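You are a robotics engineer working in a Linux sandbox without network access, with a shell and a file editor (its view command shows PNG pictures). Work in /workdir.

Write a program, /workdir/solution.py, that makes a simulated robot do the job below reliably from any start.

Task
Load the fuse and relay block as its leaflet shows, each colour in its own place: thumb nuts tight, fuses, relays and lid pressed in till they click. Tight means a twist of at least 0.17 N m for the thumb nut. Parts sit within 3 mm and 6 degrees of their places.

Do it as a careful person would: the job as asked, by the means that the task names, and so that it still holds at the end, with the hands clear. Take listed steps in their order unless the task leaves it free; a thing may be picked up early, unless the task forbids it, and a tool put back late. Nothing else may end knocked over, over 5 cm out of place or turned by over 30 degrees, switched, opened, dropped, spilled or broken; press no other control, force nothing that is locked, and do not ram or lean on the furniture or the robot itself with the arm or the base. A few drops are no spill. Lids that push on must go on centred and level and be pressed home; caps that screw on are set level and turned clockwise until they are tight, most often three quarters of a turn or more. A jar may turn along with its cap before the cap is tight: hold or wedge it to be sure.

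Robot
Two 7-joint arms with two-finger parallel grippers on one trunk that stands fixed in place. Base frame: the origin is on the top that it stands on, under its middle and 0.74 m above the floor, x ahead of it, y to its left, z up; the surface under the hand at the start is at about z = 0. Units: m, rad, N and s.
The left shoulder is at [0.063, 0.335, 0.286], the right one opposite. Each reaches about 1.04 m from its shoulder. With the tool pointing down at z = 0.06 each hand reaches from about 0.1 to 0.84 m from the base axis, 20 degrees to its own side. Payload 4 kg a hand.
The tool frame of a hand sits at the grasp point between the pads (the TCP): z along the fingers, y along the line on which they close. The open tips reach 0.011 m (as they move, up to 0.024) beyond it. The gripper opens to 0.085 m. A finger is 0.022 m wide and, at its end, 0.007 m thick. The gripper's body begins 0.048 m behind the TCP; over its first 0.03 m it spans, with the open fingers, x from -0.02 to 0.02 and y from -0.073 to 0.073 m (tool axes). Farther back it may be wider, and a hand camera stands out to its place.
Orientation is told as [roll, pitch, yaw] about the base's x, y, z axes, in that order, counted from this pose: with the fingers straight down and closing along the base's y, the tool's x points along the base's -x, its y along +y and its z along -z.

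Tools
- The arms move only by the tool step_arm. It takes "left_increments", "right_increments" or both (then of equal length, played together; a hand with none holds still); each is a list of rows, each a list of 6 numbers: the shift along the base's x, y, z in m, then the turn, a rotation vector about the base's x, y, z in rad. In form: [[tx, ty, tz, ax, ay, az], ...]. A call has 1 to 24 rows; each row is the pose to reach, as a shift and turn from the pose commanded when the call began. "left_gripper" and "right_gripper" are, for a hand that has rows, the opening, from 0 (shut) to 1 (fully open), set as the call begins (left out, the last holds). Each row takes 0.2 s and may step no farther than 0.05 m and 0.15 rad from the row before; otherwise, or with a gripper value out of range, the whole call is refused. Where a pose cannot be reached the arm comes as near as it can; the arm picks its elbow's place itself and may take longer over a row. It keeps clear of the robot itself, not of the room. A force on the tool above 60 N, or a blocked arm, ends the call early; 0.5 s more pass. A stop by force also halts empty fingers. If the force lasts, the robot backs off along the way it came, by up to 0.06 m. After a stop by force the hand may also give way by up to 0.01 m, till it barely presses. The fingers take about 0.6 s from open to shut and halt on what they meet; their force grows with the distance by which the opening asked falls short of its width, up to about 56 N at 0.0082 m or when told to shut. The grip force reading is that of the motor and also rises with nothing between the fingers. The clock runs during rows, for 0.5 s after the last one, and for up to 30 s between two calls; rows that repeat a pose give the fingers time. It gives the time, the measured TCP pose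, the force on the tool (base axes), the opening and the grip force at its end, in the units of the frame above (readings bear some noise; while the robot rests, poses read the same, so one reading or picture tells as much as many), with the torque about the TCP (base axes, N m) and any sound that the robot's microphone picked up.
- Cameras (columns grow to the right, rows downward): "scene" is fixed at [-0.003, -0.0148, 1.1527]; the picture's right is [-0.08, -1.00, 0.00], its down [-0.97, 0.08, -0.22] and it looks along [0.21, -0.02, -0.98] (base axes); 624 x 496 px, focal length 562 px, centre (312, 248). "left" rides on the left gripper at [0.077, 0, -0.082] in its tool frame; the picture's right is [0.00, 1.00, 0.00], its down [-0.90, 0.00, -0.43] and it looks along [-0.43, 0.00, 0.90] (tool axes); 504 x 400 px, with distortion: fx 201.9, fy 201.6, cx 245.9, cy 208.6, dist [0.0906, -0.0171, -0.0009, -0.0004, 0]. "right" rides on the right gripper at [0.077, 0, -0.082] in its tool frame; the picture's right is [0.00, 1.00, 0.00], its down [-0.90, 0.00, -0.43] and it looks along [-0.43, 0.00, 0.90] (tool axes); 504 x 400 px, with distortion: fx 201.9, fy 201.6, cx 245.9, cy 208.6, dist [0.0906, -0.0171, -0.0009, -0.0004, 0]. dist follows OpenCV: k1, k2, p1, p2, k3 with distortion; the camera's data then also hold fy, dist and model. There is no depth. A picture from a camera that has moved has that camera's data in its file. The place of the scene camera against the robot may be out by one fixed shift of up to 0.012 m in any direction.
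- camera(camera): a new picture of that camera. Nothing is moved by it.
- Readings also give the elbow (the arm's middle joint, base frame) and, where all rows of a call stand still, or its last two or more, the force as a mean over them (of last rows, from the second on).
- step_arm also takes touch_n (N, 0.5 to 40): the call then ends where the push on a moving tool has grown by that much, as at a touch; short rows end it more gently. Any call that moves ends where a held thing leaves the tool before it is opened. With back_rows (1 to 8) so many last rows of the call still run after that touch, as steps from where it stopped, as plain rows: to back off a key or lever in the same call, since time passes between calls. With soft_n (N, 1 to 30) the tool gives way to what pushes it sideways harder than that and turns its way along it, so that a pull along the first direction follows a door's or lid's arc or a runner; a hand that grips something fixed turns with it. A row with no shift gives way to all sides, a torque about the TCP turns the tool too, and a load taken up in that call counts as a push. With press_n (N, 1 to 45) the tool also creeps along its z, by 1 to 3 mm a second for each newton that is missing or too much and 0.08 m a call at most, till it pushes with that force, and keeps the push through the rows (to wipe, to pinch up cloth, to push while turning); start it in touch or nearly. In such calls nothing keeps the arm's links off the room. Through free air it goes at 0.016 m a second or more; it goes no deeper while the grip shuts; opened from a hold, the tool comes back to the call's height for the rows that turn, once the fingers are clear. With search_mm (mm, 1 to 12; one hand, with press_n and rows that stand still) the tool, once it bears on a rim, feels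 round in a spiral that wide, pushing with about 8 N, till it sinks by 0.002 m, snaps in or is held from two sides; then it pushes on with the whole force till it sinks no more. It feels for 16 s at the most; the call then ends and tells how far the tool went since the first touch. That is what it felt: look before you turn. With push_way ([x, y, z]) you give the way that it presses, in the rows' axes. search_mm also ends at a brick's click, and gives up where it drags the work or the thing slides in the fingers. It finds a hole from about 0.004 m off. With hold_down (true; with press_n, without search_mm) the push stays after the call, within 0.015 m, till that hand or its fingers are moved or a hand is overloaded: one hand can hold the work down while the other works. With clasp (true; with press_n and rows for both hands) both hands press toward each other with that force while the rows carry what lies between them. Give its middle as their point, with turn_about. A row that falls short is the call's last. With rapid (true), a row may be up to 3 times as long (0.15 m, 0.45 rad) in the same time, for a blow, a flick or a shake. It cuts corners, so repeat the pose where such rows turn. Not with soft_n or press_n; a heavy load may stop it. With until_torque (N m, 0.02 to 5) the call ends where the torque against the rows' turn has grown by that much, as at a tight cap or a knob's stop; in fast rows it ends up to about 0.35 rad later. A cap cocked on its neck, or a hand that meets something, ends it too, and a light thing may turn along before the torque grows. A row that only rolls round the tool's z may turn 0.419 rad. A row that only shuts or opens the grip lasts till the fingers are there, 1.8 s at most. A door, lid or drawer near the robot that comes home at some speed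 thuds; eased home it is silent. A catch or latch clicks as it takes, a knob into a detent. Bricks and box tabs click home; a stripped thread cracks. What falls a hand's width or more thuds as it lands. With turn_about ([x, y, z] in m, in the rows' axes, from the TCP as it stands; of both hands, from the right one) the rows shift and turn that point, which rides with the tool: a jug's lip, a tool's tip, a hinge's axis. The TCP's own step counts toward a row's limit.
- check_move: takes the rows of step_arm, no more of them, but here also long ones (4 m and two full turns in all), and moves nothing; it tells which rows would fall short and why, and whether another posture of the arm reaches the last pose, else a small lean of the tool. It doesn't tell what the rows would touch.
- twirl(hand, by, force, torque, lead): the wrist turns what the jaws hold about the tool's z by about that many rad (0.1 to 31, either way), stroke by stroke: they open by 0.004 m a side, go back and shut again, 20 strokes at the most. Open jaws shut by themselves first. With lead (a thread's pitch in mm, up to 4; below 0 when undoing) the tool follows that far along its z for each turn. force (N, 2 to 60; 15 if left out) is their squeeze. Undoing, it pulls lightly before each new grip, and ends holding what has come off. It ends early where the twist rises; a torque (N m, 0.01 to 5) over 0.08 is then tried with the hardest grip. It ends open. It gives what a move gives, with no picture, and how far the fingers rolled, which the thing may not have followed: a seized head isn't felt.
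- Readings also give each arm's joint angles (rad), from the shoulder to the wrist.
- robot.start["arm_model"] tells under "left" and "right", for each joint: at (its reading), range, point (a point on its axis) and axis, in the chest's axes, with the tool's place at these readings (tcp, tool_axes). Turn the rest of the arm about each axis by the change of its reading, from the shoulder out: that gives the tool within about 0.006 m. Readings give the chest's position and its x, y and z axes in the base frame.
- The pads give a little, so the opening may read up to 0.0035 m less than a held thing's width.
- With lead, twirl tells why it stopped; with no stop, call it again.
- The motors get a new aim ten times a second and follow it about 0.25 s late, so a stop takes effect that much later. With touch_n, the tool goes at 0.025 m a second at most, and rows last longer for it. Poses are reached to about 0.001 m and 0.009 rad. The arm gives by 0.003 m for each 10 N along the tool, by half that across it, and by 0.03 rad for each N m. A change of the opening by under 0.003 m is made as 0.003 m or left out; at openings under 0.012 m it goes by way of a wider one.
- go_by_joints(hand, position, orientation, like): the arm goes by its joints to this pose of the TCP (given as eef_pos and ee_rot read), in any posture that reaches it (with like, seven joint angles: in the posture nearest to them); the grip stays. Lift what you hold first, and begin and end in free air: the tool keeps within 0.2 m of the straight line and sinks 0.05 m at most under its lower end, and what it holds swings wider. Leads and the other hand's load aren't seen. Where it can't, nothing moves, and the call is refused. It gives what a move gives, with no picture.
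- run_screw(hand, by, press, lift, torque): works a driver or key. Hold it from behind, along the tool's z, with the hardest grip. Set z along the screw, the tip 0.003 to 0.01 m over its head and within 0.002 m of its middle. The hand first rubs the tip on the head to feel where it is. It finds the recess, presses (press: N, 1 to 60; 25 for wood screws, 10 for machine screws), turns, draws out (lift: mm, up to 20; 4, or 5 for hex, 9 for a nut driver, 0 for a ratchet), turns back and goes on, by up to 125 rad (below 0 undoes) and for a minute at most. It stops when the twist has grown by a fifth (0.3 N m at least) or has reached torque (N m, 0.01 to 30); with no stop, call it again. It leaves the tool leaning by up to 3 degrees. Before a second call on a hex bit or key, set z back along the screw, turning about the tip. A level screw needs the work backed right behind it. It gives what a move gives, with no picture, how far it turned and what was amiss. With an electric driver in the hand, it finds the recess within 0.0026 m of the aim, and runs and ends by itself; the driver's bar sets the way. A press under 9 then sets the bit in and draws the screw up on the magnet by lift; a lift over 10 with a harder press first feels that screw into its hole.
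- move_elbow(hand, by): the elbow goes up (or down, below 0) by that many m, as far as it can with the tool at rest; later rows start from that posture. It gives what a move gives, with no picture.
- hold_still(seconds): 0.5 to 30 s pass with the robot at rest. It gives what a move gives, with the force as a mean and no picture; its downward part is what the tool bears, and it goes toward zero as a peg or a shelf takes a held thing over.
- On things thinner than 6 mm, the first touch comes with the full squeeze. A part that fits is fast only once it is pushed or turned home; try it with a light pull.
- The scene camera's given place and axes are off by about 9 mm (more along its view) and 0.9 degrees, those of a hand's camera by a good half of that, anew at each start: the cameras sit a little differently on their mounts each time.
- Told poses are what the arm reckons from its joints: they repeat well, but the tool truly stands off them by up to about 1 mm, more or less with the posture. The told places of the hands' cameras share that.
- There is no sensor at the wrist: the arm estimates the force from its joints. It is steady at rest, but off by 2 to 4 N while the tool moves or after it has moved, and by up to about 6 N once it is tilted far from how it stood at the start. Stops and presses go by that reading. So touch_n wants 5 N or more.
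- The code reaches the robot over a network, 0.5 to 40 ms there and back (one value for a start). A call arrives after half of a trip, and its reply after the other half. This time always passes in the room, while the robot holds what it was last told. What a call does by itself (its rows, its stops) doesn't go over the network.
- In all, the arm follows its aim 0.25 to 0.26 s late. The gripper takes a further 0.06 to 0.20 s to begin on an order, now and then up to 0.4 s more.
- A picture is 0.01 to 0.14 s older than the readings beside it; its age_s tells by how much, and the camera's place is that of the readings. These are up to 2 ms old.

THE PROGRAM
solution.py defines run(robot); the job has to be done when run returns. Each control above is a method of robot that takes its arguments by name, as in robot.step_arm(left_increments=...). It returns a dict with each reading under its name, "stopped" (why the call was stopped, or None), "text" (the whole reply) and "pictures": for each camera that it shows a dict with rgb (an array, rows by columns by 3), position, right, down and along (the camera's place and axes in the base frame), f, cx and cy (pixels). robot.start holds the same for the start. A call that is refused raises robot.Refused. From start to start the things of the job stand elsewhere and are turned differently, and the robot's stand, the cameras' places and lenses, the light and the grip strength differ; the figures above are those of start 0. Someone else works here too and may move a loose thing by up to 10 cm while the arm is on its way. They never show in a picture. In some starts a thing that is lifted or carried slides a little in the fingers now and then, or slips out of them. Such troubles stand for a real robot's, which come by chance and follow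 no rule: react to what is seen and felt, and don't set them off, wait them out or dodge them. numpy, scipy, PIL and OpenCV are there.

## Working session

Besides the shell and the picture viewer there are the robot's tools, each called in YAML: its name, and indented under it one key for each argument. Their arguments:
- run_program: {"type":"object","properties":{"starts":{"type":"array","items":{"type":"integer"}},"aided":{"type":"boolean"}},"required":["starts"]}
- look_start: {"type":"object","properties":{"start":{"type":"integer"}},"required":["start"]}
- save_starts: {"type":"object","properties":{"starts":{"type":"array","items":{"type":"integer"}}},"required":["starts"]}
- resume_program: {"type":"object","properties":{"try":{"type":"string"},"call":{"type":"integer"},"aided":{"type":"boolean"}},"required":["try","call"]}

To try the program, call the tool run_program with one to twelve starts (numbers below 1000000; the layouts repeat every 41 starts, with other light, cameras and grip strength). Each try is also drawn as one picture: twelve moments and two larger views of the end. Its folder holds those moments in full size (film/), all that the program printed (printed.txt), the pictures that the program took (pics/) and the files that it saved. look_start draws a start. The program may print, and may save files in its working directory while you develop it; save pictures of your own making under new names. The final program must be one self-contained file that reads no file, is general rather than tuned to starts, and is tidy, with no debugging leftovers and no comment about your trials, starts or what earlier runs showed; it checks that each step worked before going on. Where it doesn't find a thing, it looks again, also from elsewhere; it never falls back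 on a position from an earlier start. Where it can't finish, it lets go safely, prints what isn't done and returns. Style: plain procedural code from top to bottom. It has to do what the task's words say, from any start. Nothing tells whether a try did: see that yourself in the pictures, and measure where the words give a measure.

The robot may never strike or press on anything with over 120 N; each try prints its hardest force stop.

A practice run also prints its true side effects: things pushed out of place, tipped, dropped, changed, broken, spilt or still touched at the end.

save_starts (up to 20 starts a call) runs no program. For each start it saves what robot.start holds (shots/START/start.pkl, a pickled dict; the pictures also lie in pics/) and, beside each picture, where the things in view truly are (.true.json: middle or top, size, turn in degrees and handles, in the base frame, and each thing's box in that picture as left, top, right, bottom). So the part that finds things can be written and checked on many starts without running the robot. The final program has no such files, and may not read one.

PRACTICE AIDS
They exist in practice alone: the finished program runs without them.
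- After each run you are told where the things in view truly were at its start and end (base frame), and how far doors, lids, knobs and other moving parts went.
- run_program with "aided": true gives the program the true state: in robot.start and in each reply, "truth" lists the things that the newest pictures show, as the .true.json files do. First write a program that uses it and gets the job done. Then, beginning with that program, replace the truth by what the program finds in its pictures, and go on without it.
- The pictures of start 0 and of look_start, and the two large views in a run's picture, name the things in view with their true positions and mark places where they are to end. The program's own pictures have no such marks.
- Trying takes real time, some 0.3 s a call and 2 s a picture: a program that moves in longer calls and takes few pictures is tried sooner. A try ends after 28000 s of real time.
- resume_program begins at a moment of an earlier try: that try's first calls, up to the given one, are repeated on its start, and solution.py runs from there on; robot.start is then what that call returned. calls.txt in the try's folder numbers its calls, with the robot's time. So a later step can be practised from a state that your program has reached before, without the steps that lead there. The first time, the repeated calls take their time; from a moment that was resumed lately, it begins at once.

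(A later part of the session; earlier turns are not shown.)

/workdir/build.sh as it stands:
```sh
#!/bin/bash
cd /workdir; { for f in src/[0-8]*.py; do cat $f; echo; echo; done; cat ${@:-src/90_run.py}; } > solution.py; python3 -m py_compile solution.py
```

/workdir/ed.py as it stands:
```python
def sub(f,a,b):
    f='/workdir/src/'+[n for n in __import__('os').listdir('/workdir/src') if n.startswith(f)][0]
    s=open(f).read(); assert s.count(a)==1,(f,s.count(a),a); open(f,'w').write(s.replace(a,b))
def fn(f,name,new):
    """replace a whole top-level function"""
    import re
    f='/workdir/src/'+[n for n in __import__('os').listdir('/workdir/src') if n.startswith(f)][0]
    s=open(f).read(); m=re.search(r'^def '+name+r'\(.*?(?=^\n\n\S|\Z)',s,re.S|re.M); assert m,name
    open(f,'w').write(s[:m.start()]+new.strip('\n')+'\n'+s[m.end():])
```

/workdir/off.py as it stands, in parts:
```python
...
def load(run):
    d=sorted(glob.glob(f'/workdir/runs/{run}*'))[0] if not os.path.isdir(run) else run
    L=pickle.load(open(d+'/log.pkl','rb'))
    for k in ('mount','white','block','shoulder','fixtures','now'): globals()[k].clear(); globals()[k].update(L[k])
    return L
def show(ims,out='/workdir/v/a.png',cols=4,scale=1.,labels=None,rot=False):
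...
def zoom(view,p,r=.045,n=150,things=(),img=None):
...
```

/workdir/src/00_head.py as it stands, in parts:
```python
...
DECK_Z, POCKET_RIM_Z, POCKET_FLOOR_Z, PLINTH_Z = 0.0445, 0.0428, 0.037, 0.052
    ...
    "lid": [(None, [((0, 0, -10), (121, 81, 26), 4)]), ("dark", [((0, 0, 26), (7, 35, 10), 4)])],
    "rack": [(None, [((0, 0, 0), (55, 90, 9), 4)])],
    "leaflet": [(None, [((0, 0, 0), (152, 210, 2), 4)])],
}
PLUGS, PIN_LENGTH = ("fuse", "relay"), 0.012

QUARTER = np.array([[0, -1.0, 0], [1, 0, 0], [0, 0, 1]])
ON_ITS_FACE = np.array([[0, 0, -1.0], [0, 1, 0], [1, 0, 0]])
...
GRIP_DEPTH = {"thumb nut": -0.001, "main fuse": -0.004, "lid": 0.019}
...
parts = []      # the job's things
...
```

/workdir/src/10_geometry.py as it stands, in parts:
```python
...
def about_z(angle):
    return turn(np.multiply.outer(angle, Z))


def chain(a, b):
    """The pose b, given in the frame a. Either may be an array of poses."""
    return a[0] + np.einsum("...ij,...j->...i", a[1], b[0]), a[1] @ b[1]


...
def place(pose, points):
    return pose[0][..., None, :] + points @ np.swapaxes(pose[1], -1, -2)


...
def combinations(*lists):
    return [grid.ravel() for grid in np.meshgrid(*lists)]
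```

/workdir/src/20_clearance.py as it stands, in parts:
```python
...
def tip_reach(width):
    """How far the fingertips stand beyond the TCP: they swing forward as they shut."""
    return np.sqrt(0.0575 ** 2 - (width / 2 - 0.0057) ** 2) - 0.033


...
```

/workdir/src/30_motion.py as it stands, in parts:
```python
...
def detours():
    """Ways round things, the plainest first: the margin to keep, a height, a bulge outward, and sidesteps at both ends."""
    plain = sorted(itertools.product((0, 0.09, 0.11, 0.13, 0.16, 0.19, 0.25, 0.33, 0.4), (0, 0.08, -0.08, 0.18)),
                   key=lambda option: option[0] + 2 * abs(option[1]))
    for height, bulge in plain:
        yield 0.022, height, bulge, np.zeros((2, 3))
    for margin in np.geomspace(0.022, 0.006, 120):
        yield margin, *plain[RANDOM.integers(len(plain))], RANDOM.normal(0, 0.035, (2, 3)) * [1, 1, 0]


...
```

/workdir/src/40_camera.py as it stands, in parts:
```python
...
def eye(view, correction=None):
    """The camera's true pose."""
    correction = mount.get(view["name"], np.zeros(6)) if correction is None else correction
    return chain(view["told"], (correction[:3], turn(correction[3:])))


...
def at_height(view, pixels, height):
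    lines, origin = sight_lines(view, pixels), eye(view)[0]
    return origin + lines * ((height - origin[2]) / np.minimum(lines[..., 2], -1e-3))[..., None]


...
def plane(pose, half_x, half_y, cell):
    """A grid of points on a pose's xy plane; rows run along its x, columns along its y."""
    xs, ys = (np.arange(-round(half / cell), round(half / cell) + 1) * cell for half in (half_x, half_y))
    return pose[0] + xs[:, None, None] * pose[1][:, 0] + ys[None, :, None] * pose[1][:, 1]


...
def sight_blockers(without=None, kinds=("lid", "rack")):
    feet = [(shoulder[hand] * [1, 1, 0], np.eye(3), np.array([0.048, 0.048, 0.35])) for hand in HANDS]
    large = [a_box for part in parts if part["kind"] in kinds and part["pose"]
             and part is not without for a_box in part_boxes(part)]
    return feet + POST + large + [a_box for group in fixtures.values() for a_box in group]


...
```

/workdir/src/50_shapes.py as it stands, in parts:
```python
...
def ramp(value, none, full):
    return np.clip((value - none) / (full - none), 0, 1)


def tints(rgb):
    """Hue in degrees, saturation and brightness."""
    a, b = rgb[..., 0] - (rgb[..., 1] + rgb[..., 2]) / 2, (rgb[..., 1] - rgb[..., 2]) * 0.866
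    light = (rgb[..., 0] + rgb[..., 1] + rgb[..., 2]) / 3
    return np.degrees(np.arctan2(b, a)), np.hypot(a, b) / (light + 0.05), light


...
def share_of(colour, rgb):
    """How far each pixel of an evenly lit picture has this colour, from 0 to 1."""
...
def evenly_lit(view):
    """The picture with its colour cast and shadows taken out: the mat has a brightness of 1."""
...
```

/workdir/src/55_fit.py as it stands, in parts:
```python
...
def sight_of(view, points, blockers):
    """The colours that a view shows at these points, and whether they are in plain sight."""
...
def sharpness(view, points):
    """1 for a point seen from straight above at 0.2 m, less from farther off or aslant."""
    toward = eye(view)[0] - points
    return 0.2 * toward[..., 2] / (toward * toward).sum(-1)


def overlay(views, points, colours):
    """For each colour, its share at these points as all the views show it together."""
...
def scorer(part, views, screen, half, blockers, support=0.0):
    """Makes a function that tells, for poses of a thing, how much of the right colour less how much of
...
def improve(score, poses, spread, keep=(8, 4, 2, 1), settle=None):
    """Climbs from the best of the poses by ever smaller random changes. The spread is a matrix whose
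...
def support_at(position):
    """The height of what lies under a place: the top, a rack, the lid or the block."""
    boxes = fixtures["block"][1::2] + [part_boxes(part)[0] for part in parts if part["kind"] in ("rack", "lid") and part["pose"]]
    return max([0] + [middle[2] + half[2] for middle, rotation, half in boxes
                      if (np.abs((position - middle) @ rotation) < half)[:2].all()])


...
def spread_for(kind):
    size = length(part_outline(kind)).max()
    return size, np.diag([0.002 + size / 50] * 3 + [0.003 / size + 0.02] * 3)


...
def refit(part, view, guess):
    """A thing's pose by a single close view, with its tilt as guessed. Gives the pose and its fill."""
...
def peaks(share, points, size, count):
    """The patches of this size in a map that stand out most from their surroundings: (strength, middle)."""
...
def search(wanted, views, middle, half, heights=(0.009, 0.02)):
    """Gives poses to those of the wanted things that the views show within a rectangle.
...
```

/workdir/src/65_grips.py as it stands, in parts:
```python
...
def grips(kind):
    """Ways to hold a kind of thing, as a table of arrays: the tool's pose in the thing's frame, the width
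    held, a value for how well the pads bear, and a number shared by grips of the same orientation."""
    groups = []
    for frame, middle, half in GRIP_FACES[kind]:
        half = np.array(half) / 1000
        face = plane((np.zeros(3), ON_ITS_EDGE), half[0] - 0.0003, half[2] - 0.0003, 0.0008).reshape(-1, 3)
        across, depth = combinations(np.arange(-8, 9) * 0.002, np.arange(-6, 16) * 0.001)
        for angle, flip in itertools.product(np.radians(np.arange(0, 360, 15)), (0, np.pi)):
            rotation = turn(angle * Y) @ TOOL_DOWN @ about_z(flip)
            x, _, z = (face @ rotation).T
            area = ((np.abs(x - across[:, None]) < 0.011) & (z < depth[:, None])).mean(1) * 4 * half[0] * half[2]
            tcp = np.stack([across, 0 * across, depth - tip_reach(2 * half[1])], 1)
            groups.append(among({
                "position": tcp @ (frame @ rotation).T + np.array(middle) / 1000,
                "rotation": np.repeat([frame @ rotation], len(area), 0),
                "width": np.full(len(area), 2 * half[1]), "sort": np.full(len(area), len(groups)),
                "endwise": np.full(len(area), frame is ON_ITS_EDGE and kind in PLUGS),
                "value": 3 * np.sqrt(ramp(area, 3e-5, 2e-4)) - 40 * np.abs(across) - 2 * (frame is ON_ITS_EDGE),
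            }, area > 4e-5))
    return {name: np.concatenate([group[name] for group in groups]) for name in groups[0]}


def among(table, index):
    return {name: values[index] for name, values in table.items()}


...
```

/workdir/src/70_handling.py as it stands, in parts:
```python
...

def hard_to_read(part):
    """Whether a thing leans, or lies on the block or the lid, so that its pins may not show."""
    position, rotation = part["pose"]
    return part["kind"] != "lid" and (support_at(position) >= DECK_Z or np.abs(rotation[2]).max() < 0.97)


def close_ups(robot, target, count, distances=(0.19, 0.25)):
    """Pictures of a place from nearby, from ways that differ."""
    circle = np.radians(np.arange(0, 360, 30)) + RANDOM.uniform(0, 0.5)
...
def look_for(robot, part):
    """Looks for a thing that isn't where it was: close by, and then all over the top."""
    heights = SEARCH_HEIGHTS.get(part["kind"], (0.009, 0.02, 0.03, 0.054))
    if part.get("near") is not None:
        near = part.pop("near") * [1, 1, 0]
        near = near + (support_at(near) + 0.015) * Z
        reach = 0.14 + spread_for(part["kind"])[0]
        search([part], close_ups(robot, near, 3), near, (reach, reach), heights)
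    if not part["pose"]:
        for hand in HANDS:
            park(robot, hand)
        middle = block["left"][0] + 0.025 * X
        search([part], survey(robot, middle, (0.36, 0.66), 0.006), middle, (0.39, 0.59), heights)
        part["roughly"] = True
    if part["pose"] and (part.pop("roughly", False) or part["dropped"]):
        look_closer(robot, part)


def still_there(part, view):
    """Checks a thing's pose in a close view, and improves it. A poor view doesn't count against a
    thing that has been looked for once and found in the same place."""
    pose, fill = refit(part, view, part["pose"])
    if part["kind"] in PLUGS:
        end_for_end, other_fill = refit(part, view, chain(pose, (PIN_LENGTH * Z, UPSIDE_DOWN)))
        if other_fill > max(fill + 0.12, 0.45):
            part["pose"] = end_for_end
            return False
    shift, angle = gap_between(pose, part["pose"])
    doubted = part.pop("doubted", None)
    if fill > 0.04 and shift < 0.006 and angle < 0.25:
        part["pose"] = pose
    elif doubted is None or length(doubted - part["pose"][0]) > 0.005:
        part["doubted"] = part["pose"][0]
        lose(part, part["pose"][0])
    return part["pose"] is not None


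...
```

View /workdir/v/a.png

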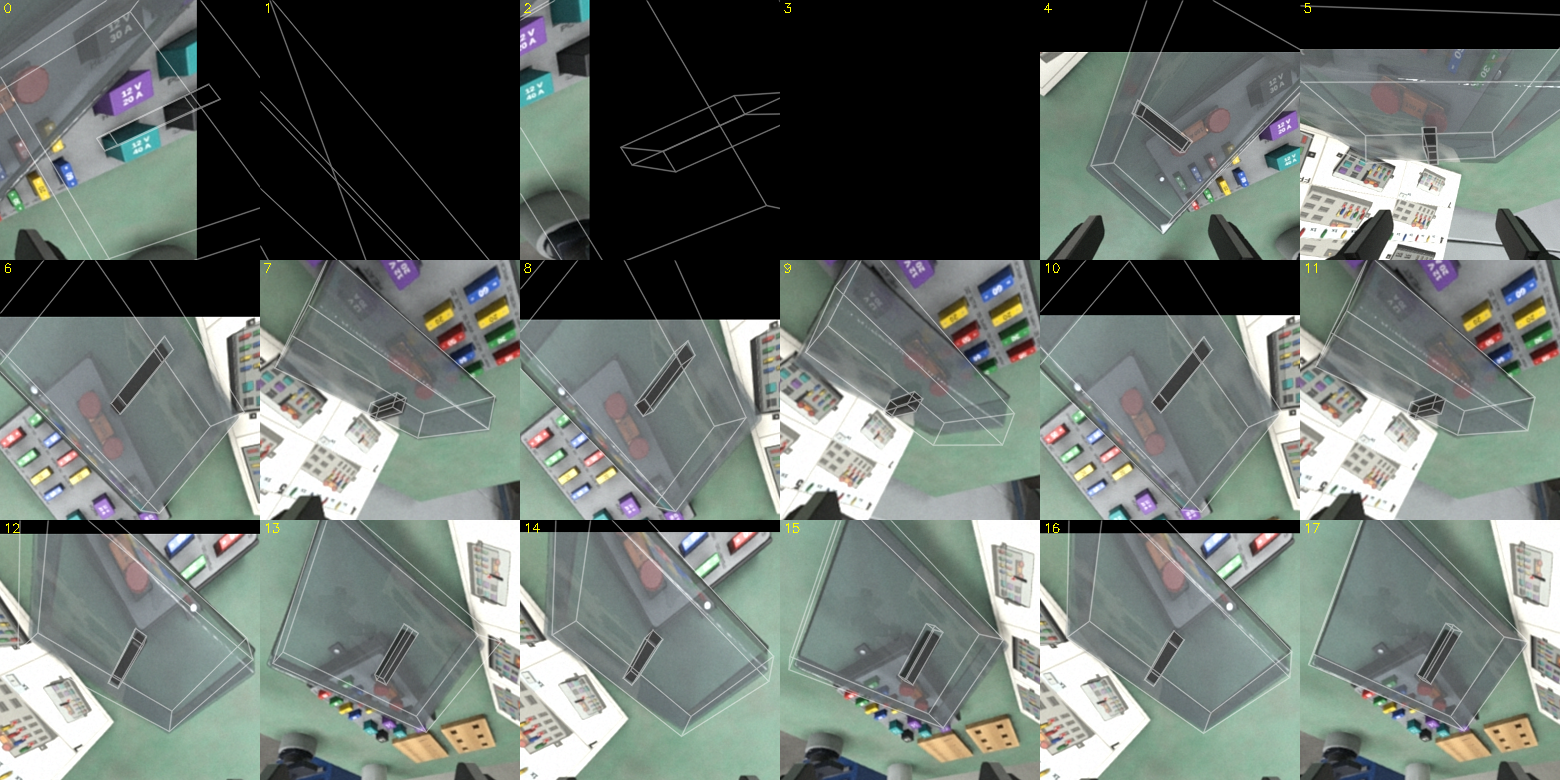

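```bash
cd /workdir; python3 - <<'E'
from ed import *
sub('00','''    "rack": [(None''','''    "handle": [(None, [((0, 0, 0), (7, 35, 10), 4)])],
    "rack": [(None''')
sub('00','''PLUGS, PIN_LENGTH = ("fuse", "relay"), 0.012
''','''PLUGS, PIN_LENGTH = ("fuse", "relay"), 0.012
HANDLE_Z, PROPPED_LID_Z = 0.026, 0.041
''')
s=open('src/55_fit.py').read()
s+='''

def lid_by_handle(views, near):
    """The pose of a lid that may lie tilted, as its dark handle tells it; None if no handle is seen."""
    grids = [plane((near * [1, 1, 0] + height * Z, np.eye(3)), 0.18, 0.18, 0.003) for height in np.arange(0.06, 0.15, 0.02)]
    spots = [peak for points in grids for peak in peaks(overlay(views, points, ["dark"])["dark"], points, 0.015, 3)]
    yaw, along = combinations(np.arange(12) * np.pi / 12, [-0.02, 0, 0.02])
    best = None, 0, 0
    for _, spot in sorted(spots, key=lambda peak: -peak[0])[:10]:
        score = scorer({"kind": "handle", "colour": "dark"}, views, (spot, np.eye(3)), 0.09, sight_blockers())
        fit = improve(score, (spot + along[:, None] * (about_z(yaw) @ Y), about_z(yaw)),
                      np.diag([0.004, 0.004, 0.006, 0.15, 0.15, 0.1]), (8, 4, 2, 1, 1))
        if fit[1] > best[1] and fit[2] > 0.28 and fit[0][1][2, 2] > 0.6:
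            best = fit
    return best[0] and chain(best[0], (-HANDLE_Z * Z, np.eye(3)))
'''
open('src/55_fit.py','w').write(s)
fn('70','hard_to_read','''
def hard_to_read(part):
    """Whether a thing leans or lies on something, so that its pose is less sure."""
    position, rotation = part["pose"]
    if part["kind"] == "lid":
        return position[2] > PROPPED_LID_Z
    return support_at(position) >= DECK_Z or np.abs(rotation[2]).max() < 0.97
''')
sub('70','''    if part.get("near") is not None:
        near = part.pop("near") * [1, 1, 0]
        near = near + (support_at(near) + 0.015) * Z
        reach = 0.14 + spread_for(part["kind"])[0]
        search([part], close_ups(robot, near, 3), near, (reach, reach), heights)
''','''    near = part.pop("near", None)
    if near is not None and part["kind"] == "lid":
        views = close_ups(robot, near * [1, 1, 0] + 0.08 * Z, 5, (0.27, 0.32))
        propped = lid_by_handle(views, near) if views and part["dropped"] else None
        if propped and propped[0][2] > PROPPED_LID_Z:
            part["pose"] = propped
            return
        search([part], views, near, (0.28, 0.28), heights)
    elif near is not None:
        near = near * [1, 1, 0] + (support_at(near) + 0.015) * Z
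        search([part], close_ups(robot, near, 3), near, (0.17, 0.17), heights)
''')
sub('30','(0, 0.08, -0.08, 0.18))','(0, -0.03, 0.08, -0.08, 0.18))')
E
./lid.sh 023_start14 700 120 go
```

```text
(no output)
```

resume_program:
  try: "023_start14"
  call: 700
  aided: true

```text
start 14: the program ran to its end; ended at 1784 s after 143 calls; force stops 0; side effects: none; picture: runs/031_start14/film.png
truly, at the start (base frame, m): main fuse middle [0.13, 0.138, 0.007], turned -144.0 degrees; maxi fuse middle [0.461, -0.034, 0.005], turned 58.0 degrees; maxi fuse middle [0.59, -0.226, 0.005], turned -165.0 degrees; maxi fuse middle [0.438, 0.222, 0.005], turned -85.0 degrees; maxi fuse middle [0.187, -0.199, 0.005], turned -166.0 degrees; maxi fuse middle [0.148, -0.278, 0.005], turned -8.0 degrees; maxi fuse middle [0.169, 0.007, 0.005], turned -38.0 degrees; maxi fuse middle [0.176, -0.352, 0.005], turned 1.0 degrees; maxi fuse middle [0.208, -0.11, 0.005], turned -16.0 degrees; plug-in relay middle [0.106, -0.162, 0.011], turned 46.0 degrees; plug-in relay middle [0.5, -0.373, 0.011], turned -108.0 degrees; plug-in relay middle [0.23, -0.428, 0.011], turned -158.0 degrees; plug-in relay middle [0.485, -0.107, 0.011], turned 166.0 degrees; plug-in relay middle [0.466, 0.044, 0.011], turned 53.0 degrees; plug-in relay middle [0.319, -0.411, 0.011], turned 20.0 degrees; thumb nut middle [0.432, 0.14, 0.013], turned -117.0 degrees
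truly, at the end (base frame, m): main fuse middle [0.377, 0.11, 0.059], turned 90.0 degrees; maxi fuse middle [0.274, 0.161, 0.041], turned -90.0 degrees; maxi fuse middle [0.274, 0.133, 0.042], turned -90.0 degrees; maxi fuse middle [0.274, 0.105, 0.042], turned -90.0 degrees; maxi fuse middle [0.274, 0.077, 0.042], turned -90.0 degrees; maxi fuse middle [0.32, 0.161, 0.042], turned -90.0 degrees; maxi fuse middle [0.32, 0.133, 0.042], turned -90.0 degrees; maxi fuse middle [0.32, 0.105, 0.042], turned -90.0 degrees; maxi fuse middle [0.32, 0.077, 0.042], turned -90.0 degrees; plug-in relay middle [0.325, -0.03, 0.046], turned -90.0 degrees; plug-in relay middle [0.374, 0.02, 0.046], turned -90.0 degrees; plug-in relay middle [0.325, 0.02, 0.046], turned -90.0 degrees; plug-in relay middle [0.276, 0.02, 0.046], turned -90.0 degrees; plug-in relay middle [0.276, -0.03, 0.046], turned -90.0 degrees; plug-in relay middle [0.374, -0.03, 0.046], turned -90.0 degrees; thumb nut middle [0.377, 0.086, 0.066], turned 98.0 degrees
```

```bash
cd /workdir; cut -c1-220 runs/031_start14/trace.txt; cat runs/031_start14/printed.txt
```

```text
[1579 c700]   take left direct [421.1, 439.0, 36.0] up[0.0, 0.0, 1.0] v3.0 w14 gap8 tilt0
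[1583 c703]     refit [-2.6, -3.7, 0.0] 0.2deg fill 0.71 true-bel [-0.5, 2.7, 0.0] tilt 0 yaw 124.0
[1594 c710] drop at [372.1, 163.9, 189.3] [325.0, 60.2, 177.4] [-0.005, 0.002, 0.174]
[1595 c711]  p [372.1, 163.9, 189.2] F [0.5, 0.9, 1.9] w 30.0 | 
[1595 c711]   !lost grey lid [372.1, 163.9, 189.2] True
[1597 c712] == grey lid [0.0, 0.0]
[1616 c727]   looked for grey lid [404.0, 156.4, 63.0] up[-0.06, 0.43, 0.9] None 
[1616 c727]   take left stage [404.0, 156.4, 63.0] up[-0.06, 0.43, 0.9] v5.3 w14 gap8 tilt11
[1622 c730]     refit [-3.6, 2.8, 0.0] 1.2deg fill 0.34 
[1626 c732]       step p [410.5, 168.3, 104.8] F [1.0, 1.6, 2.5] w 30.4 | stopped in row 14 (left hand): TOUCH
[1627 c733]   !lost grey lid [400.4, 159.2, 63.0] False
[1627 c733]   !take failed
[1652 c750]   looked for grey lid [403.2, 156.6, 61.9] up[-0.04, 0.45, 0.89] None true-bel [-1.2, 0.4, 4.1] tilt 24 yaw 120.0
[1652 c750]   take left stage [403.2, 156.6, 61.9] up[-0.04, 0.45, 0.89] v5.3 w14 gap8 tilt12
[1655 c753]     refit [-5.1, 0.6, 0.0] 3.0deg fill 0.56 
[1675 c764]   !lost grey lid [413.9, 380.3, 36.0] False
[1675 c764]     set down True [413.9, 380.3, 36.0] None
[1697 c788]   closer [422.3, 379.5, 36.0] up[0.0, 0.0, 1.0] 
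[1697 c788]   looked for grey lid [422.3, 379.5, 36.0] up[0.0, 0.0, 1.0] None 
[1697 c788]   take left direct [422.3, 379.5, 36.0] up[0.0, 0.0, 1.0] v3.0 w14 gap8 tilt0
[1698 c791]     refit [-6.3, -3.6, 0.0] 0.1deg fill 0.70 true-bel [-0.1, 2.0, 0.0] tilt 0 yaw -58.0
[1698 c791]   !lost grey lid [422.3, 379.5, 36.0] False
[1698 c791]   !take failed
[1727 c816]   closer [422.1, 380.0, 36.0] up[0.0, 0.0, 1.0] 
[1727 c816]   looked for grey lid [422.1, 380.0, 36.0] up[0.0, 0.0, 1.0] None 
[1727 c816]   take left direct [422.1, 380.0, 36.0] up[0.0, 0.0, 1.0] v3.0 w14 gap8 tilt0
[1730 c819]     refit [-5.7, -3.8, 0.0] 1.7deg fill 0.69 true-bel [-0.4, 1.9, 0.0] tilt 0 yaw -58.0
[1747 c827]     held: seen [0, 0, 0] 0mrad true-bel [6.8, -0.2, 0.3] tilt 0 yaw 90.0
[1753 c829]       step p [324.9, 60.5, 123.6] F [-0.5, 0.6, -1.0] w 14.0 | stopped in row 9 (left hand): TOUCH
[1762 c830]       step p [317.1, 59.9, 117.4] F [1.2, 0.5, -0.7] w 14.0 | the left tool went since the first touch: [-0.008, -0.0004, -0.0057] stopped in row 2 (left hand): it sank and bears again, or is held from two si
[1762 c830]     in [-7.7, -0.3, 0.3]
[1767 c832]     push from 1.5 to -0.2 F [-0.2, 1.5, 21.3] drift [0.6, 0.4] 0.009
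[1783 c841]     unwind left [-0.07, 0.33, 1.02, 1.53, -0.28, 1.44, 0.3] [-0.8, 0.23, -0.01, 1.45, 0.01, 1.46, -0.01]
[1784 c843] cpu 7.2329
```

View /workdir/runs/031_start14/film.png

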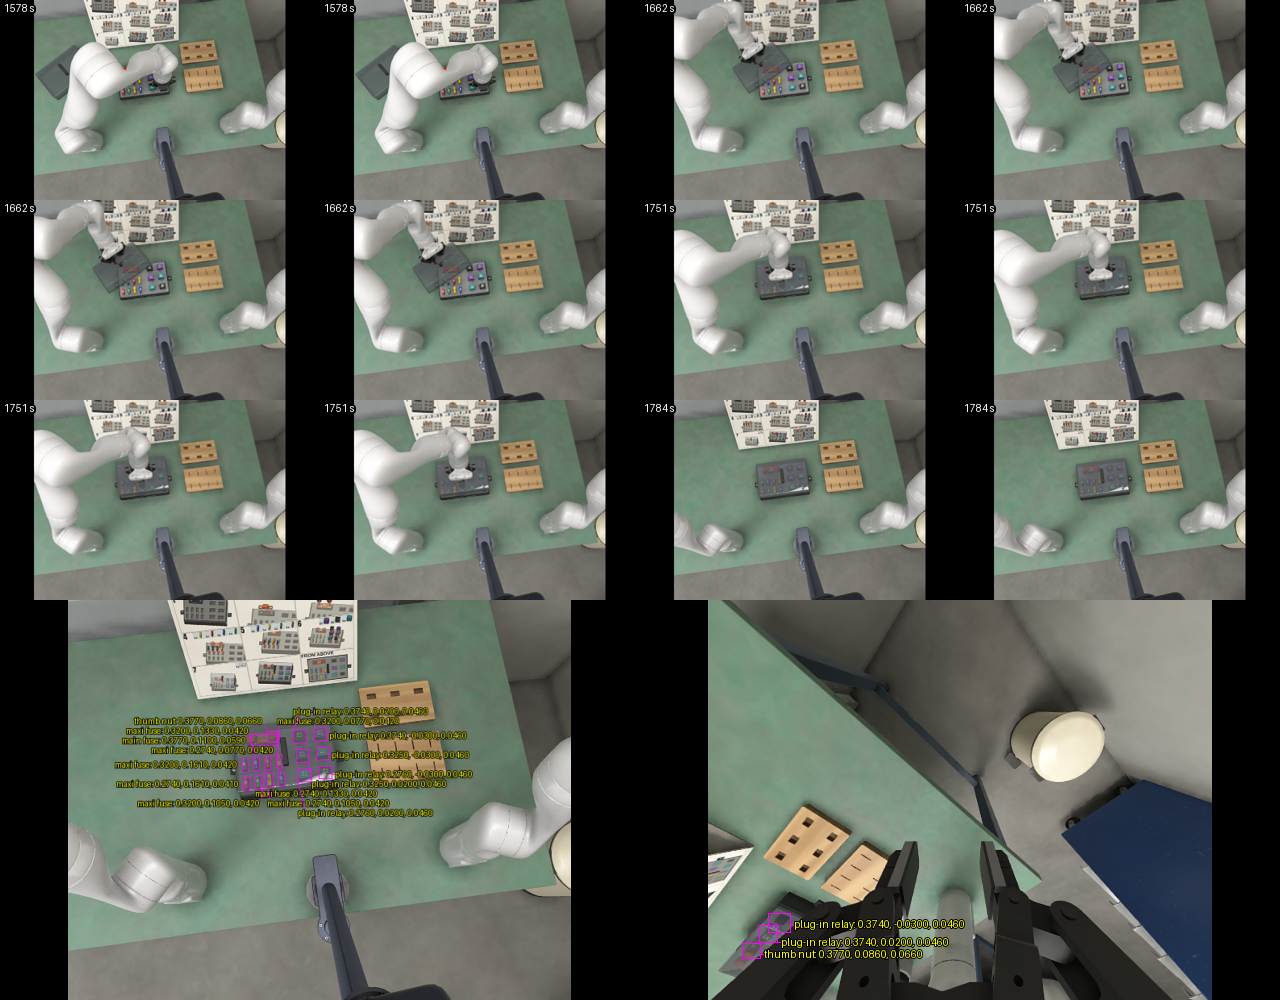

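```bash
cd /workdir; python3 - <<'E'
from ed import *
sub('65','''            groups.append(among({
                "position": tcp @ (frame @ rotation).T + np.array(middle) / 1000,
                "rotation": np.repeat([frame @ rotation], len(area), 0),
''','''            position, rotation = tcp @ (frame @ rotation).T + np.array(middle) / 1000, frame @ rotation
            tips = position[:, 2] + tip_reach(2 * half[1]) * rotation[2, 2] - 0.011 * abs(rotation[2, 0])
            groups.append(among({
                "position": position, "rotation": np.repeat([rotation], len(area), 0),
''')
sub('65','''            }, area > 4e-5))''','''            }, (area > 4e-5) & ((tips > GRIP_DEPTH["lid"] - 0.0005) | (kind != "lid"))))''')
sub('70','''    pose, fill = refit(part, view, part["pose"])
    if part["kind"] in PLUGS:''','''    pose, fill = refit(part, view, part["pose"])
    if part["kind"] == "lid" and hard_to_read(part) and fill > 0.04:
        return True
    if part["kind"] in PLUGS:''')
sub('70','shift < 0.006 and angle < 0.25','shift < 0.005 + spread_for(part["kind"])[0] / 20 and angle < 0.25')
E
./lid.sh 023_start14 700 30 go
```

```text
(no output)
```

resume_program:
  try: "023_start14"
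  call: 700
  aided: true

```text
start 14: the program ran to its end; ended at 1705 s after 91 calls; force stops 0; side effects: none; picture: runs/032_start14/film.png
truly, at the start (base frame, m): main fuse middle [0.13, 0.138, 0.007], turned -144.0 degrees; maxi fuse middle [0.461, -0.034, 0.005], turned 58.0 degrees; maxi fuse middle [0.59, -0.226, 0.005], turned -165.0 degrees; maxi fuse middle [0.438, 0.222, 0.005], turned -85.0 degrees; maxi fuse middle [0.187, -0.199, 0.005], turned -166.0 degrees; maxi fuse middle [0.148, -0.278, 0.005], turned -8.0 degrees; maxi fuse middle [0.169, 0.007, 0.005], turned -38.0 degrees; maxi fuse middle [0.176, -0.352, 0.005], turned 1.0 degrees; maxi fuse middle [0.208, -0.11, 0.005], turned -16.0 degrees; plug-in relay middle [0.106, -0.162, 0.011], turned 46.0 degrees; plug-in relay middle [0.5, -0.373, 0.011], turned -108.0 degrees; plug-in relay middle [0.23, -0.428, 0.011], turned -158.0 degrees; plug-in relay middle [0.485, -0.107, 0.011], turned 166.0 degrees; plug-in relay middle [0.466, 0.044, 0.011], turned 53.0 degrees; plug-in relay middle [0.319, -0.411, 0.011], turned 20.0 degrees; thumb nut middle [0.432, 0.14, 0.013], turned -117.0 degrees
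truly, at the end (base frame, m): main fuse middle [0.377, 0.11, 0.059], turned 90.0 degrees; maxi fuse middle [0.274, 0.161, 0.041], turned -90.0 degrees; maxi fuse middle [0.274, 0.133, 0.042], turned -90.0 degrees; maxi fuse middle [0.274, 0.105, 0.042], turned -90.0 degrees; maxi fuse middle [0.274, 0.077, 0.042], turned -90.0 degrees; maxi fuse middle [0.32, 0.161, 0.042], turned -90.0 degrees; maxi fuse middle [0.32, 0.133, 0.042], turned -90.0 degrees; maxi fuse middle [0.32, 0.105, 0.042], turned -90.0 degrees; maxi fuse middle [0.32, 0.077, 0.042], turned -90.0 degrees; plug-in relay middle [0.325, -0.03, 0.046], turned -90.0 degrees; plug-in relay middle [0.374, 0.02, 0.046], turned -90.0 degrees; plug-in relay middle [0.325, 0.02, 0.046], turned -90.0 degrees; plug-in relay middle [0.276, 0.02, 0.046], turned -90.0 degrees; plug-in relay middle [0.276, -0.03, 0.046], turned -90.0 degrees; plug-in relay middle [0.374, -0.03, 0.046], turned -90.0 degrees; thumb nut middle [0.377, 0.086, 0.066], turned 98.0 degrees
```

```bash
cd /workdir; cut -c1-220 runs/032_start14/trace.txt; ./lid.sh 023_start14 700 75 go
```

```text
[1579 c700]   take left direct [421.1, 439.0, 36.0] up[0.0, 0.0, 1.0] v3.0 w14 gap8 tilt0
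[1583 c703]     refit [-2.7, -4.0, 0.0] 0.2deg fill 0.71 true-bel [-0.4, 3.0, 0.0] tilt 0 yaw 124.0
[1594 c710] drop at [336.7, 81.7, 188.9] [324.1, 60.2, 177.5] [-0.004, -0.0, 0.032]
[1595 c711]  p [336.7, 81.8, 189.0] F [1.4, 0.8, 0.6] w 30.0 | 
[1595 c711]   !lost grey lid [336.7, 81.8, 189.0] True
[1596 c712] == grey lid [0.0, 0.0]
[1617 c728]   looked for grey lid [396.7, 141.3, 60.4] up[-0.01, 0.43, 0.9] None 
[1617 c728]   take left stage [396.7, 141.3, 60.4] up[-0.01, 0.43, 0.9] v5.3 w14 gap8 tilt10
[1621 c731]     refit [-4.0, -2.5, 0.0] 0.7deg fill 0.54 
[1642 c742]   !lost grey lid [373.9, 380.2, 36.0] False
[1642 c742]     set down True [373.9, 380.2, 36.0] None
[1662 c766]   closer [380.1, 389.0, 36.0] up[0.0, 0.0, 1.0] true-bel [-9.1, -4.0, 0.0] tilt 0 yaw 30.0
[1662 c766]   looked for grey lid [380.1, 389.0, 36.0] up[0.0, 0.0, 1.0] None true-bel [-9.1, -4.0, 0.0] tilt 0 yaw 30.0
[1662 c766]   take left direct [380.1, 389.0, 36.0] up[0.0, 0.0, 1.0] v3.0 w14 gap8 tilt0
[1665 c769]     refit [-9.5, -3.1, 0.0] 1.1deg fill 0.71 true-bel [0.4, -0.9, 0.0] tilt 0 yaw 30.0
[1676 c776]     held: seen [0, 0, 0] 0mrad true-bel [0.8, 0.2, -0.4] tilt 0 yaw 90.0
[1682 c778]     in [-0.5, 0.3, 0.9]
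[1690 c781]     push from 2.1 to -0.3 F [-1.9, 0.8, 30.9] drift [0.1, 0.0] 0.004
[1704 c789]     unwind left [0.03, 0.4, 1.23, 1.53, -0.37, 1.48, 0.41] [-0.83, 0.24, -0.03, 1.44, 0.01, 1.46, -0.0]
[1705 c791] cpu 3.8506
```

resume_program:
  try: "023_start14"
  call: 700
  aided: true

```text
start 14: the program ran to its end; ended at 1708 s after 89 calls; force stops 0; side effects: none; picture: runs/033_start14/film.png
truly, at the start (base frame, m): main fuse middle [0.13, 0.138, 0.007], turned -144.0 degrees; maxi fuse middle [0.461, -0.034, 0.005], turned 58.0 degrees; maxi fuse middle [0.59, -0.226, 0.005], turned -165.0 degrees; maxi fuse middle [0.438, 0.222, 0.005], turned -85.0 degrees; maxi fuse middle [0.187, -0.199, 0.005], turned -166.0 degrees; maxi fuse middle [0.148, -0.278, 0.005], turned -8.0 degrees; maxi fuse middle [0.169, 0.007, 0.005], turned -38.0 degrees; maxi fuse middle [0.176, -0.352, 0.005], turned 1.0 degrees; maxi fuse middle [0.208, -0.11, 0.005], turned -16.0 degrees; plug-in relay middle [0.106, -0.162, 0.011], turned 46.0 degrees; plug-in relay middle [0.5, -0.373, 0.011], turned -108.0 degrees; plug-in relay middle [0.23, -0.428, 0.011], turned -158.0 degrees; plug-in relay middle [0.485, -0.107, 0.011], turned 166.0 degrees; plug-in relay middle [0.466, 0.044, 0.011], turned 53.0 degrees; plug-in relay middle [0.319, -0.411, 0.011], turned 20.0 degrees; thumb nut middle [0.432, 0.14, 0.013], turned -117.0 degrees
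truly, at the end (base frame, m): main fuse middle [0.377, 0.11, 0.059], turned 90.0 degrees; maxi fuse middle [0.274, 0.161, 0.042], turned -90.0 degrees; maxi fuse middle [0.274, 0.133, 0.042], turned -90.0 degrees; maxi fuse middle [0.274, 0.105, 0.042], turned -90.0 degrees; maxi fuse middle [0.274, 0.077, 0.042], turned -90.0 degrees; maxi fuse middle [0.32, 0.161, 0.042], turned -90.0 degrees; maxi fuse middle [0.32, 0.133, 0.042], turned -90.0 degrees; maxi fuse middle [0.32, 0.105, 0.042], turned -90.0 degrees; maxi fuse middle [0.32, 0.077, 0.042], turned -90.0 degrees; plug-in relay middle [0.325, -0.03, 0.046], turned -90.0 degrees; plug-in relay middle [0.374, 0.02, 0.046], turned -90.0 degrees; plug-in relay middle [0.325, 0.02, 0.046], turned -90.0 degrees; plug-in relay middle [0.276, 0.02, 0.046], turned -90.0 degrees; plug-in relay middle [0.276, -0.03, 0.046], turned -90.0 degrees; plug-in relay middle [0.374, -0.03, 0.046], turned -90.0 degrees; thumb nut middle [0.377, 0.086, 0.066], turned 98.0 degrees
```

```bash
cd /workdir; cut -c1-220 runs/033_start14/trace.txt
```

```text
[1579 c700]   take left direct [421.1, 439.0, 36.0] up[0.0, 0.0, 1.0] v3.0 w14 gap8 tilt0
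[1583 c703]     refit [-3.0, -3.3, 0.0] 0.1deg fill 0.71 true-bel [-0.1, 2.3, 0.0] tilt 0 yaw 124.0
[1593 c710] drop at [357.6, 126.3, 189.5] [324.7, 60.2, 177.5] [0.0, -0.003, 0.107]
[1595 c711]  p [357.5, 126.4, 189.6] F [1.3, 0.9, 1.0] w 30.0 | 
[1595 c711]   !lost grey lid [357.5, 126.4, 189.6] True
[1596 c712] == grey lid [0.0, 0.0]
[1618 c727]   looked for grey lid [398.1, 116.4, 64.7] up[-0.12, 0.41, 0.9] None 
[1618 c727]   take left stage [398.1, 116.4, 64.7] up[-0.12, 0.41, 0.9] v5.3 w14 gap8 tilt12
[1623 c730]     refit [-3.5, 10.1, 0.0] 3.6deg fill 0.43 
[1644 c739]       step p [370.0, 385.7, 88.4] F [1.8, 1.2, 0.3] w 14.0 | stopped in row 14 (left hand): TOUCH
[1646 c741]   !lost grey lid [373.9, 380.2, 36.0] False
[1646 c741]     set down True [373.9, 380.2, 36.0] None
[1665 c765]   closer [381.8, 386.5, 36.0] up[0.0, 0.0, 1.0] true-bel [-10.8, -2.5, 0.0] tilt 0 yaw 30.0
[1665 c765]   looked for grey lid [381.8, 386.5, 36.0] up[0.0, 0.0, 1.0] None true-bel [-10.8, -2.5, 0.0] tilt 0 yaw 30.0
[1665 c765]   take left direct [381.8, 386.5, 36.0] up[0.0, 0.0, 1.0] v3.0 w14 gap8 tilt0
[1670 c768]     refit [-9.1, -3.5, 0.0] 2.4deg fill 0.72 true-bel [-1.8, 1.0, 0.0] tilt 0 yaw 30.0
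[1682 c775]     held: seen [0, 0, 0] 0mrad true-bel [1.8, -0.6, 0.3] tilt 1 yaw -90.0
[1688 c777]     in [-0.5, -0.1, 0.5]
[1693 c779]     push from 1.7 to -0.4 F [0.3, 0.5, 20.2] drift [-1.1, 0.4] 0.014
[1707 c787]     unwind left [-0.05, 0.33, 1.05, 1.53, -0.29, 1.44, 0.32] [-0.82, 0.24, -0.02, 1.44, 0.0, 1.47, -0.0]
[1708 c789] cpu 4.2349
```

```bash
cd /workdir; cat > t37.py <<'E'
exec(open('off.py').read())
np.set_printoptions(precision=1)
ims=[]
for r,true in (('031',(.4159,.3779)),('032',(.371,.385)),('033',(.371,.384))):
    L=load(r); V=L['views']; idx=[k for k,v in enumerate(V) if v['tag']=='close_ups']
    groups=np.split(idx,np.flatnonzero(np.diff(idx)>1)+1)
    for g in groups:
        if len(g)<8: continue
        parts[:]=V[g[0]]['state']['parts']; lid=[p for p in parts if p['kind']=='lid'][0]
        for sub in (g[:5],g[5:8]):
            vs=[V[k] for k in sub]; lid['pose']=None
            search([lid],vs,np.array([*true,0]),(.28,.28),(.05,))
            h=lid_by_handle(vs,np.array([*true,0])) if not lid.update(found=lid['pose'],pose=None) else 0
            print(r,len(vs),(lid['found'][0][:2]-true)*1e3,h and (h[0]-[*true,.036])*1e3)
            if r=='033': ims+=[zoom(v,lid['found'][0],.19,300,[('lid',lid['found'])],img=np.uint8(np.dstack([share_of('grey',evenly_lit(v))*255]*3)*.5+v['rgb']*.5)) for v in vs]
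show(ims,cols=4)
E
python3 t37.py
```

```text
031 5 [-1.5 -0.1] None
031 3 [7.4 1.5] [-154.8  182.9   22.2]
031 5 [-3.2  0. ] [ -31.2 -183.1  -21.3]
031 3 [7.6 1.8] [-156.6  187.6   22.8]
032 5 [0.8 0.6] None
032 3 [9.  3.9] [  18.3 -140.     9.2]
033 5 [1.2 0.5] None
033 3 [9.2 2.8] [  20.  -135.7    9.1]
```

View /workdir/v/a.png

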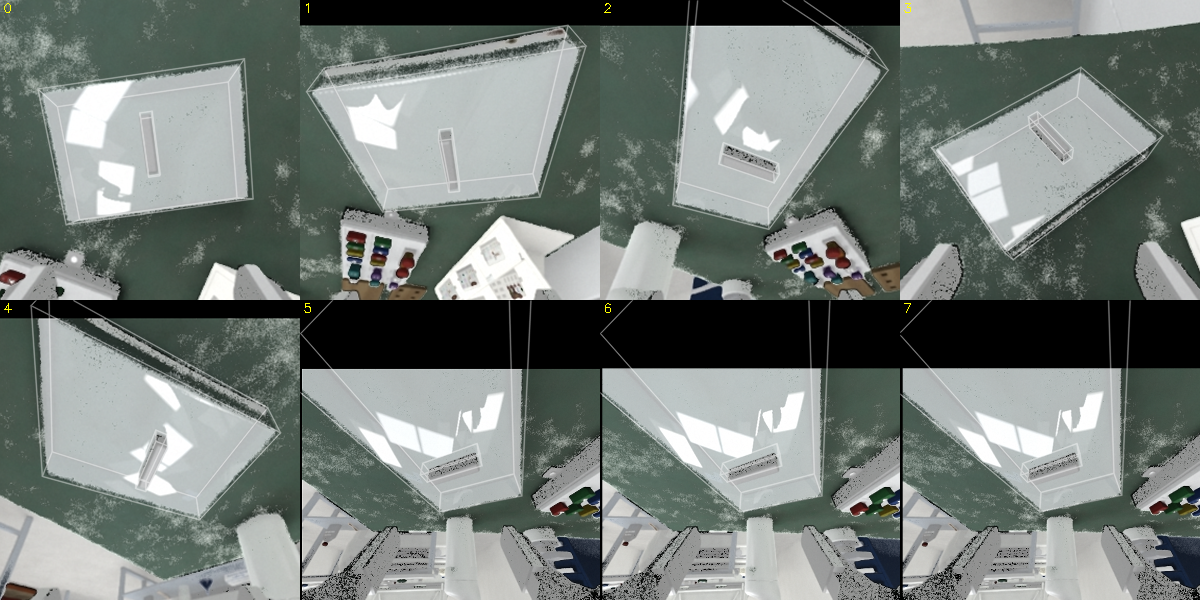

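```bash
cd /workdir; cat > t38.py <<'E'
exec(open('off.py').read())
for d in sorted(glob.glob('runs/023_*')+glob.glob('runs/021_*')):
    L=load(d); S=L['snaps'][0][1]; lid=[p for p in S['parts'] if p['kind']=='lid'][0]['pose']
    H=[];B=[]
    for v in L['views']:
        if v['tag'] not in('survey',): continue
        hp=place(lid,np.array([[0,y,.036] for y in (-.02,-.01,0,.01,.02)])); bp=place(lid,np.array([[x,y,.016] for x in (-.05,.05) for y in (-.03,0,.03)]))
        rgb,pl=sight_of(v,hp,[]); rb,pb=sight_of(v,bp,[])
        if pl.min()>0 and pb.min()>0 and sharpness(v,hp[0])>.35: H.append(np.median(rgb.mean(1))); B.append(np.median(rb.mean(1)))
    print(d[5:],'handle',np.array(H),'lid',np.array(B))
E
python3 t38.py
```

```text
021_start19 handle [0.92 0.57] lid [0.96 0.97]
021_start2 handle [0.8] lid [0.9]
021_start28 handle [0.82 0.85 0.55] lid [1.02 1.07 1.05]
021_start4 handle [0.64 0.74] lid [0.87 0.94]
021_start5 handle [0.89 0.64] lid [1.   1.03]
021_start7 handle [0.81 0.61] lid [1.09 1.01]
023_start10 handle [0.72] lid [0.91]
023_start11 handle [0.7] lid [0.92]
023_start12 handle [0.86 0.9  0.65] lid [0.95 1.05 0.96]
023_start13 handle [0.87 0.77 0.68] lid [1.06 1.04 0.96]
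023_start14 handle [0.76 0.79] lid [0.89 0.97]
023_start15 handle [0.74 0.84 0.6 ] lid [0.97 0.97 0.99]
023_start16 handle [0.76] lid [0.95]
023_start18 handle [0.86 0.72 0.77] lid [0.89 0.95 0.94]
023_start20 handle [0.94 0.72 0.65 0.96 0.61] lid [1.16 0.95 1.   1.23 1.01]
023_start6 handle [0.84 0.72 0.56 1.03 0.9  0.91 0.8  0.72 0.78 0.94 0.6  0.71 0.89 1.01 0.87 0.9 ] lid [0.88 1.01 0.97 0.98 0.92 0.93 0.93 0.9  0.91 0.96 0.97 0.93 0.93 0.98 0.95 0.91]
023_start8 handle [1.03 0.97 0.75] lid [0.95 0.97 0.95]
023_start9 handle [0.67 0.87 0.64 1.01 0.95 1.02 0.93 0.59 0.74 0.6  0.88 0.72 0.64 0.54 0.65 0.73 0.6  0.56 0.66 0.63 0.75 0.6  0.65 0.73 0.6 ] lid [0.9  0.99 1.04 1.   0.98 1.   0.98 0.95 1.03 0.96 1.   0.97 0.93 0.97 1.02 1.02 0.95 0.98 1.03 1.02 1.04 0.95 1.   0.96 0.95]
```

```bash
cd /workdir; cat > t39.py <<'E'
exec(open('off.py').read())
np.set_printoptions(precision=1)
_s=share_of
for hi,lo in ((.75,.5),(.82,.57),(.9,.65)):
    def share_of(c,rgb): return ramp(tints(rgb)[2],hi,lo) if c=='dark' else _s(c,rgb)
    print('== ramp',hi,lo)
    for r,true in (('029',None),('030',(.42,.191,.071)),('031',(.402,.157,.066)),('032',None),('033',None)):
        L=load(r); V=L['views']; idx=[k for k,v in enumerate(V) if v['tag']=='close_ups']
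        for g in np.split(idx,np.flatnonzero(np.diff(idx)>1)+1):
            parts[:]=V[g[0]]['state']['parts']; vs=[V[k] for k in g[:5]]
            near=np.mean([at_height(v,np.array([[246.,208-62]]),.08)[0] for v in vs],0)
            h=lid_by_handle(vs,near); print(r,near*1e3,h and (h[0]*1e3,np.degrees(np.arccos(h[1][2,2])).round(),np.degrees(np.arctan2(h[1][1,0],h[1][0,0])).round()))
    E=[]
    for d in sorted(glob.glob('runs/023_*')+glob.glob('runs/021_*')):
        L=load(d)
        for v in L['views']:
            t=[t for t in v.get('truth') or [] if 'lid' in t['name']]
            if v['tag']=='take' and t and sum(p['done'] for p in v['state']['parts'])==17:
                parts[:]=v['state']['parts']; lid=[p for p in parts if p['kind']=='lid'][0]
                pose,fill=refit(lid,v,lid['pose']); E.append(((pose[0]-t[0]['centre'])@pose[1])[:2]*1e3)
    print(len(E),np.abs(E).mean(0),np.abs(E).max(0))
E
python3 t39.py
```

```text
== ramp 0.75 0.5
029 [344.9  87.   80. ] (array([421. , 124.7,  60.3]), np.float64(25.0), np.float64(105.0))
030 [414.5 216.5  80. ] (array([422.3, 192.6,  66.9]), np.float64(30.0), np.float64(112.0))
031 [368.8 164.3  80. ] (array([403.7, 156.7,  63.2]), np.float64(25.0), np.float64(122.0))
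031 [400.3 158.8  80. ] (array([403.3, 156.3,  62. ]), np.float64(27.0), np.float64(122.0))
031 [415.7 378.3  80. ] None
031 [421.3 378.6  80. ] (array([382.2, 204.9,  21.6]), np.float64(16.0), np.float64(62.0))
032 [334.9  80.8  80. ] (array([394.4, 142.7,  60.9]), np.float64(26.0), np.float64(126.0))
032 [376.  377.6  80. ] None
033 [354.6 127.4  80. ] (array([159.6,  50. , 129. ]), np.float64(2.0), np.float64(23.0))
033 [376.1 378.   80. ] (array([342.4, 185.5,   4.3]), np.float64(4.0), np.float64(97.0))/workdir/t39.py:21: RuntimeWarning: Mean of empty slice.
  print(len(E),np.abs(E).mean(0),np.abs(E).max(0))
numpy/_core/_methods.py:144: RuntimeWarning: invalid value encountered in scalar divide
  ret = ret.dtype.type(ret / rcount)
Traceback (most recent call last):
  File "/workdir/t39.py", line 21, in <module>
    print(len(E),np.abs(E).mean(0),np.abs(E).max(0))
                                   ~~~~~~~~~~~~~^^^
ValueError: zero-size array to reduction operation maximum which has no identity
```

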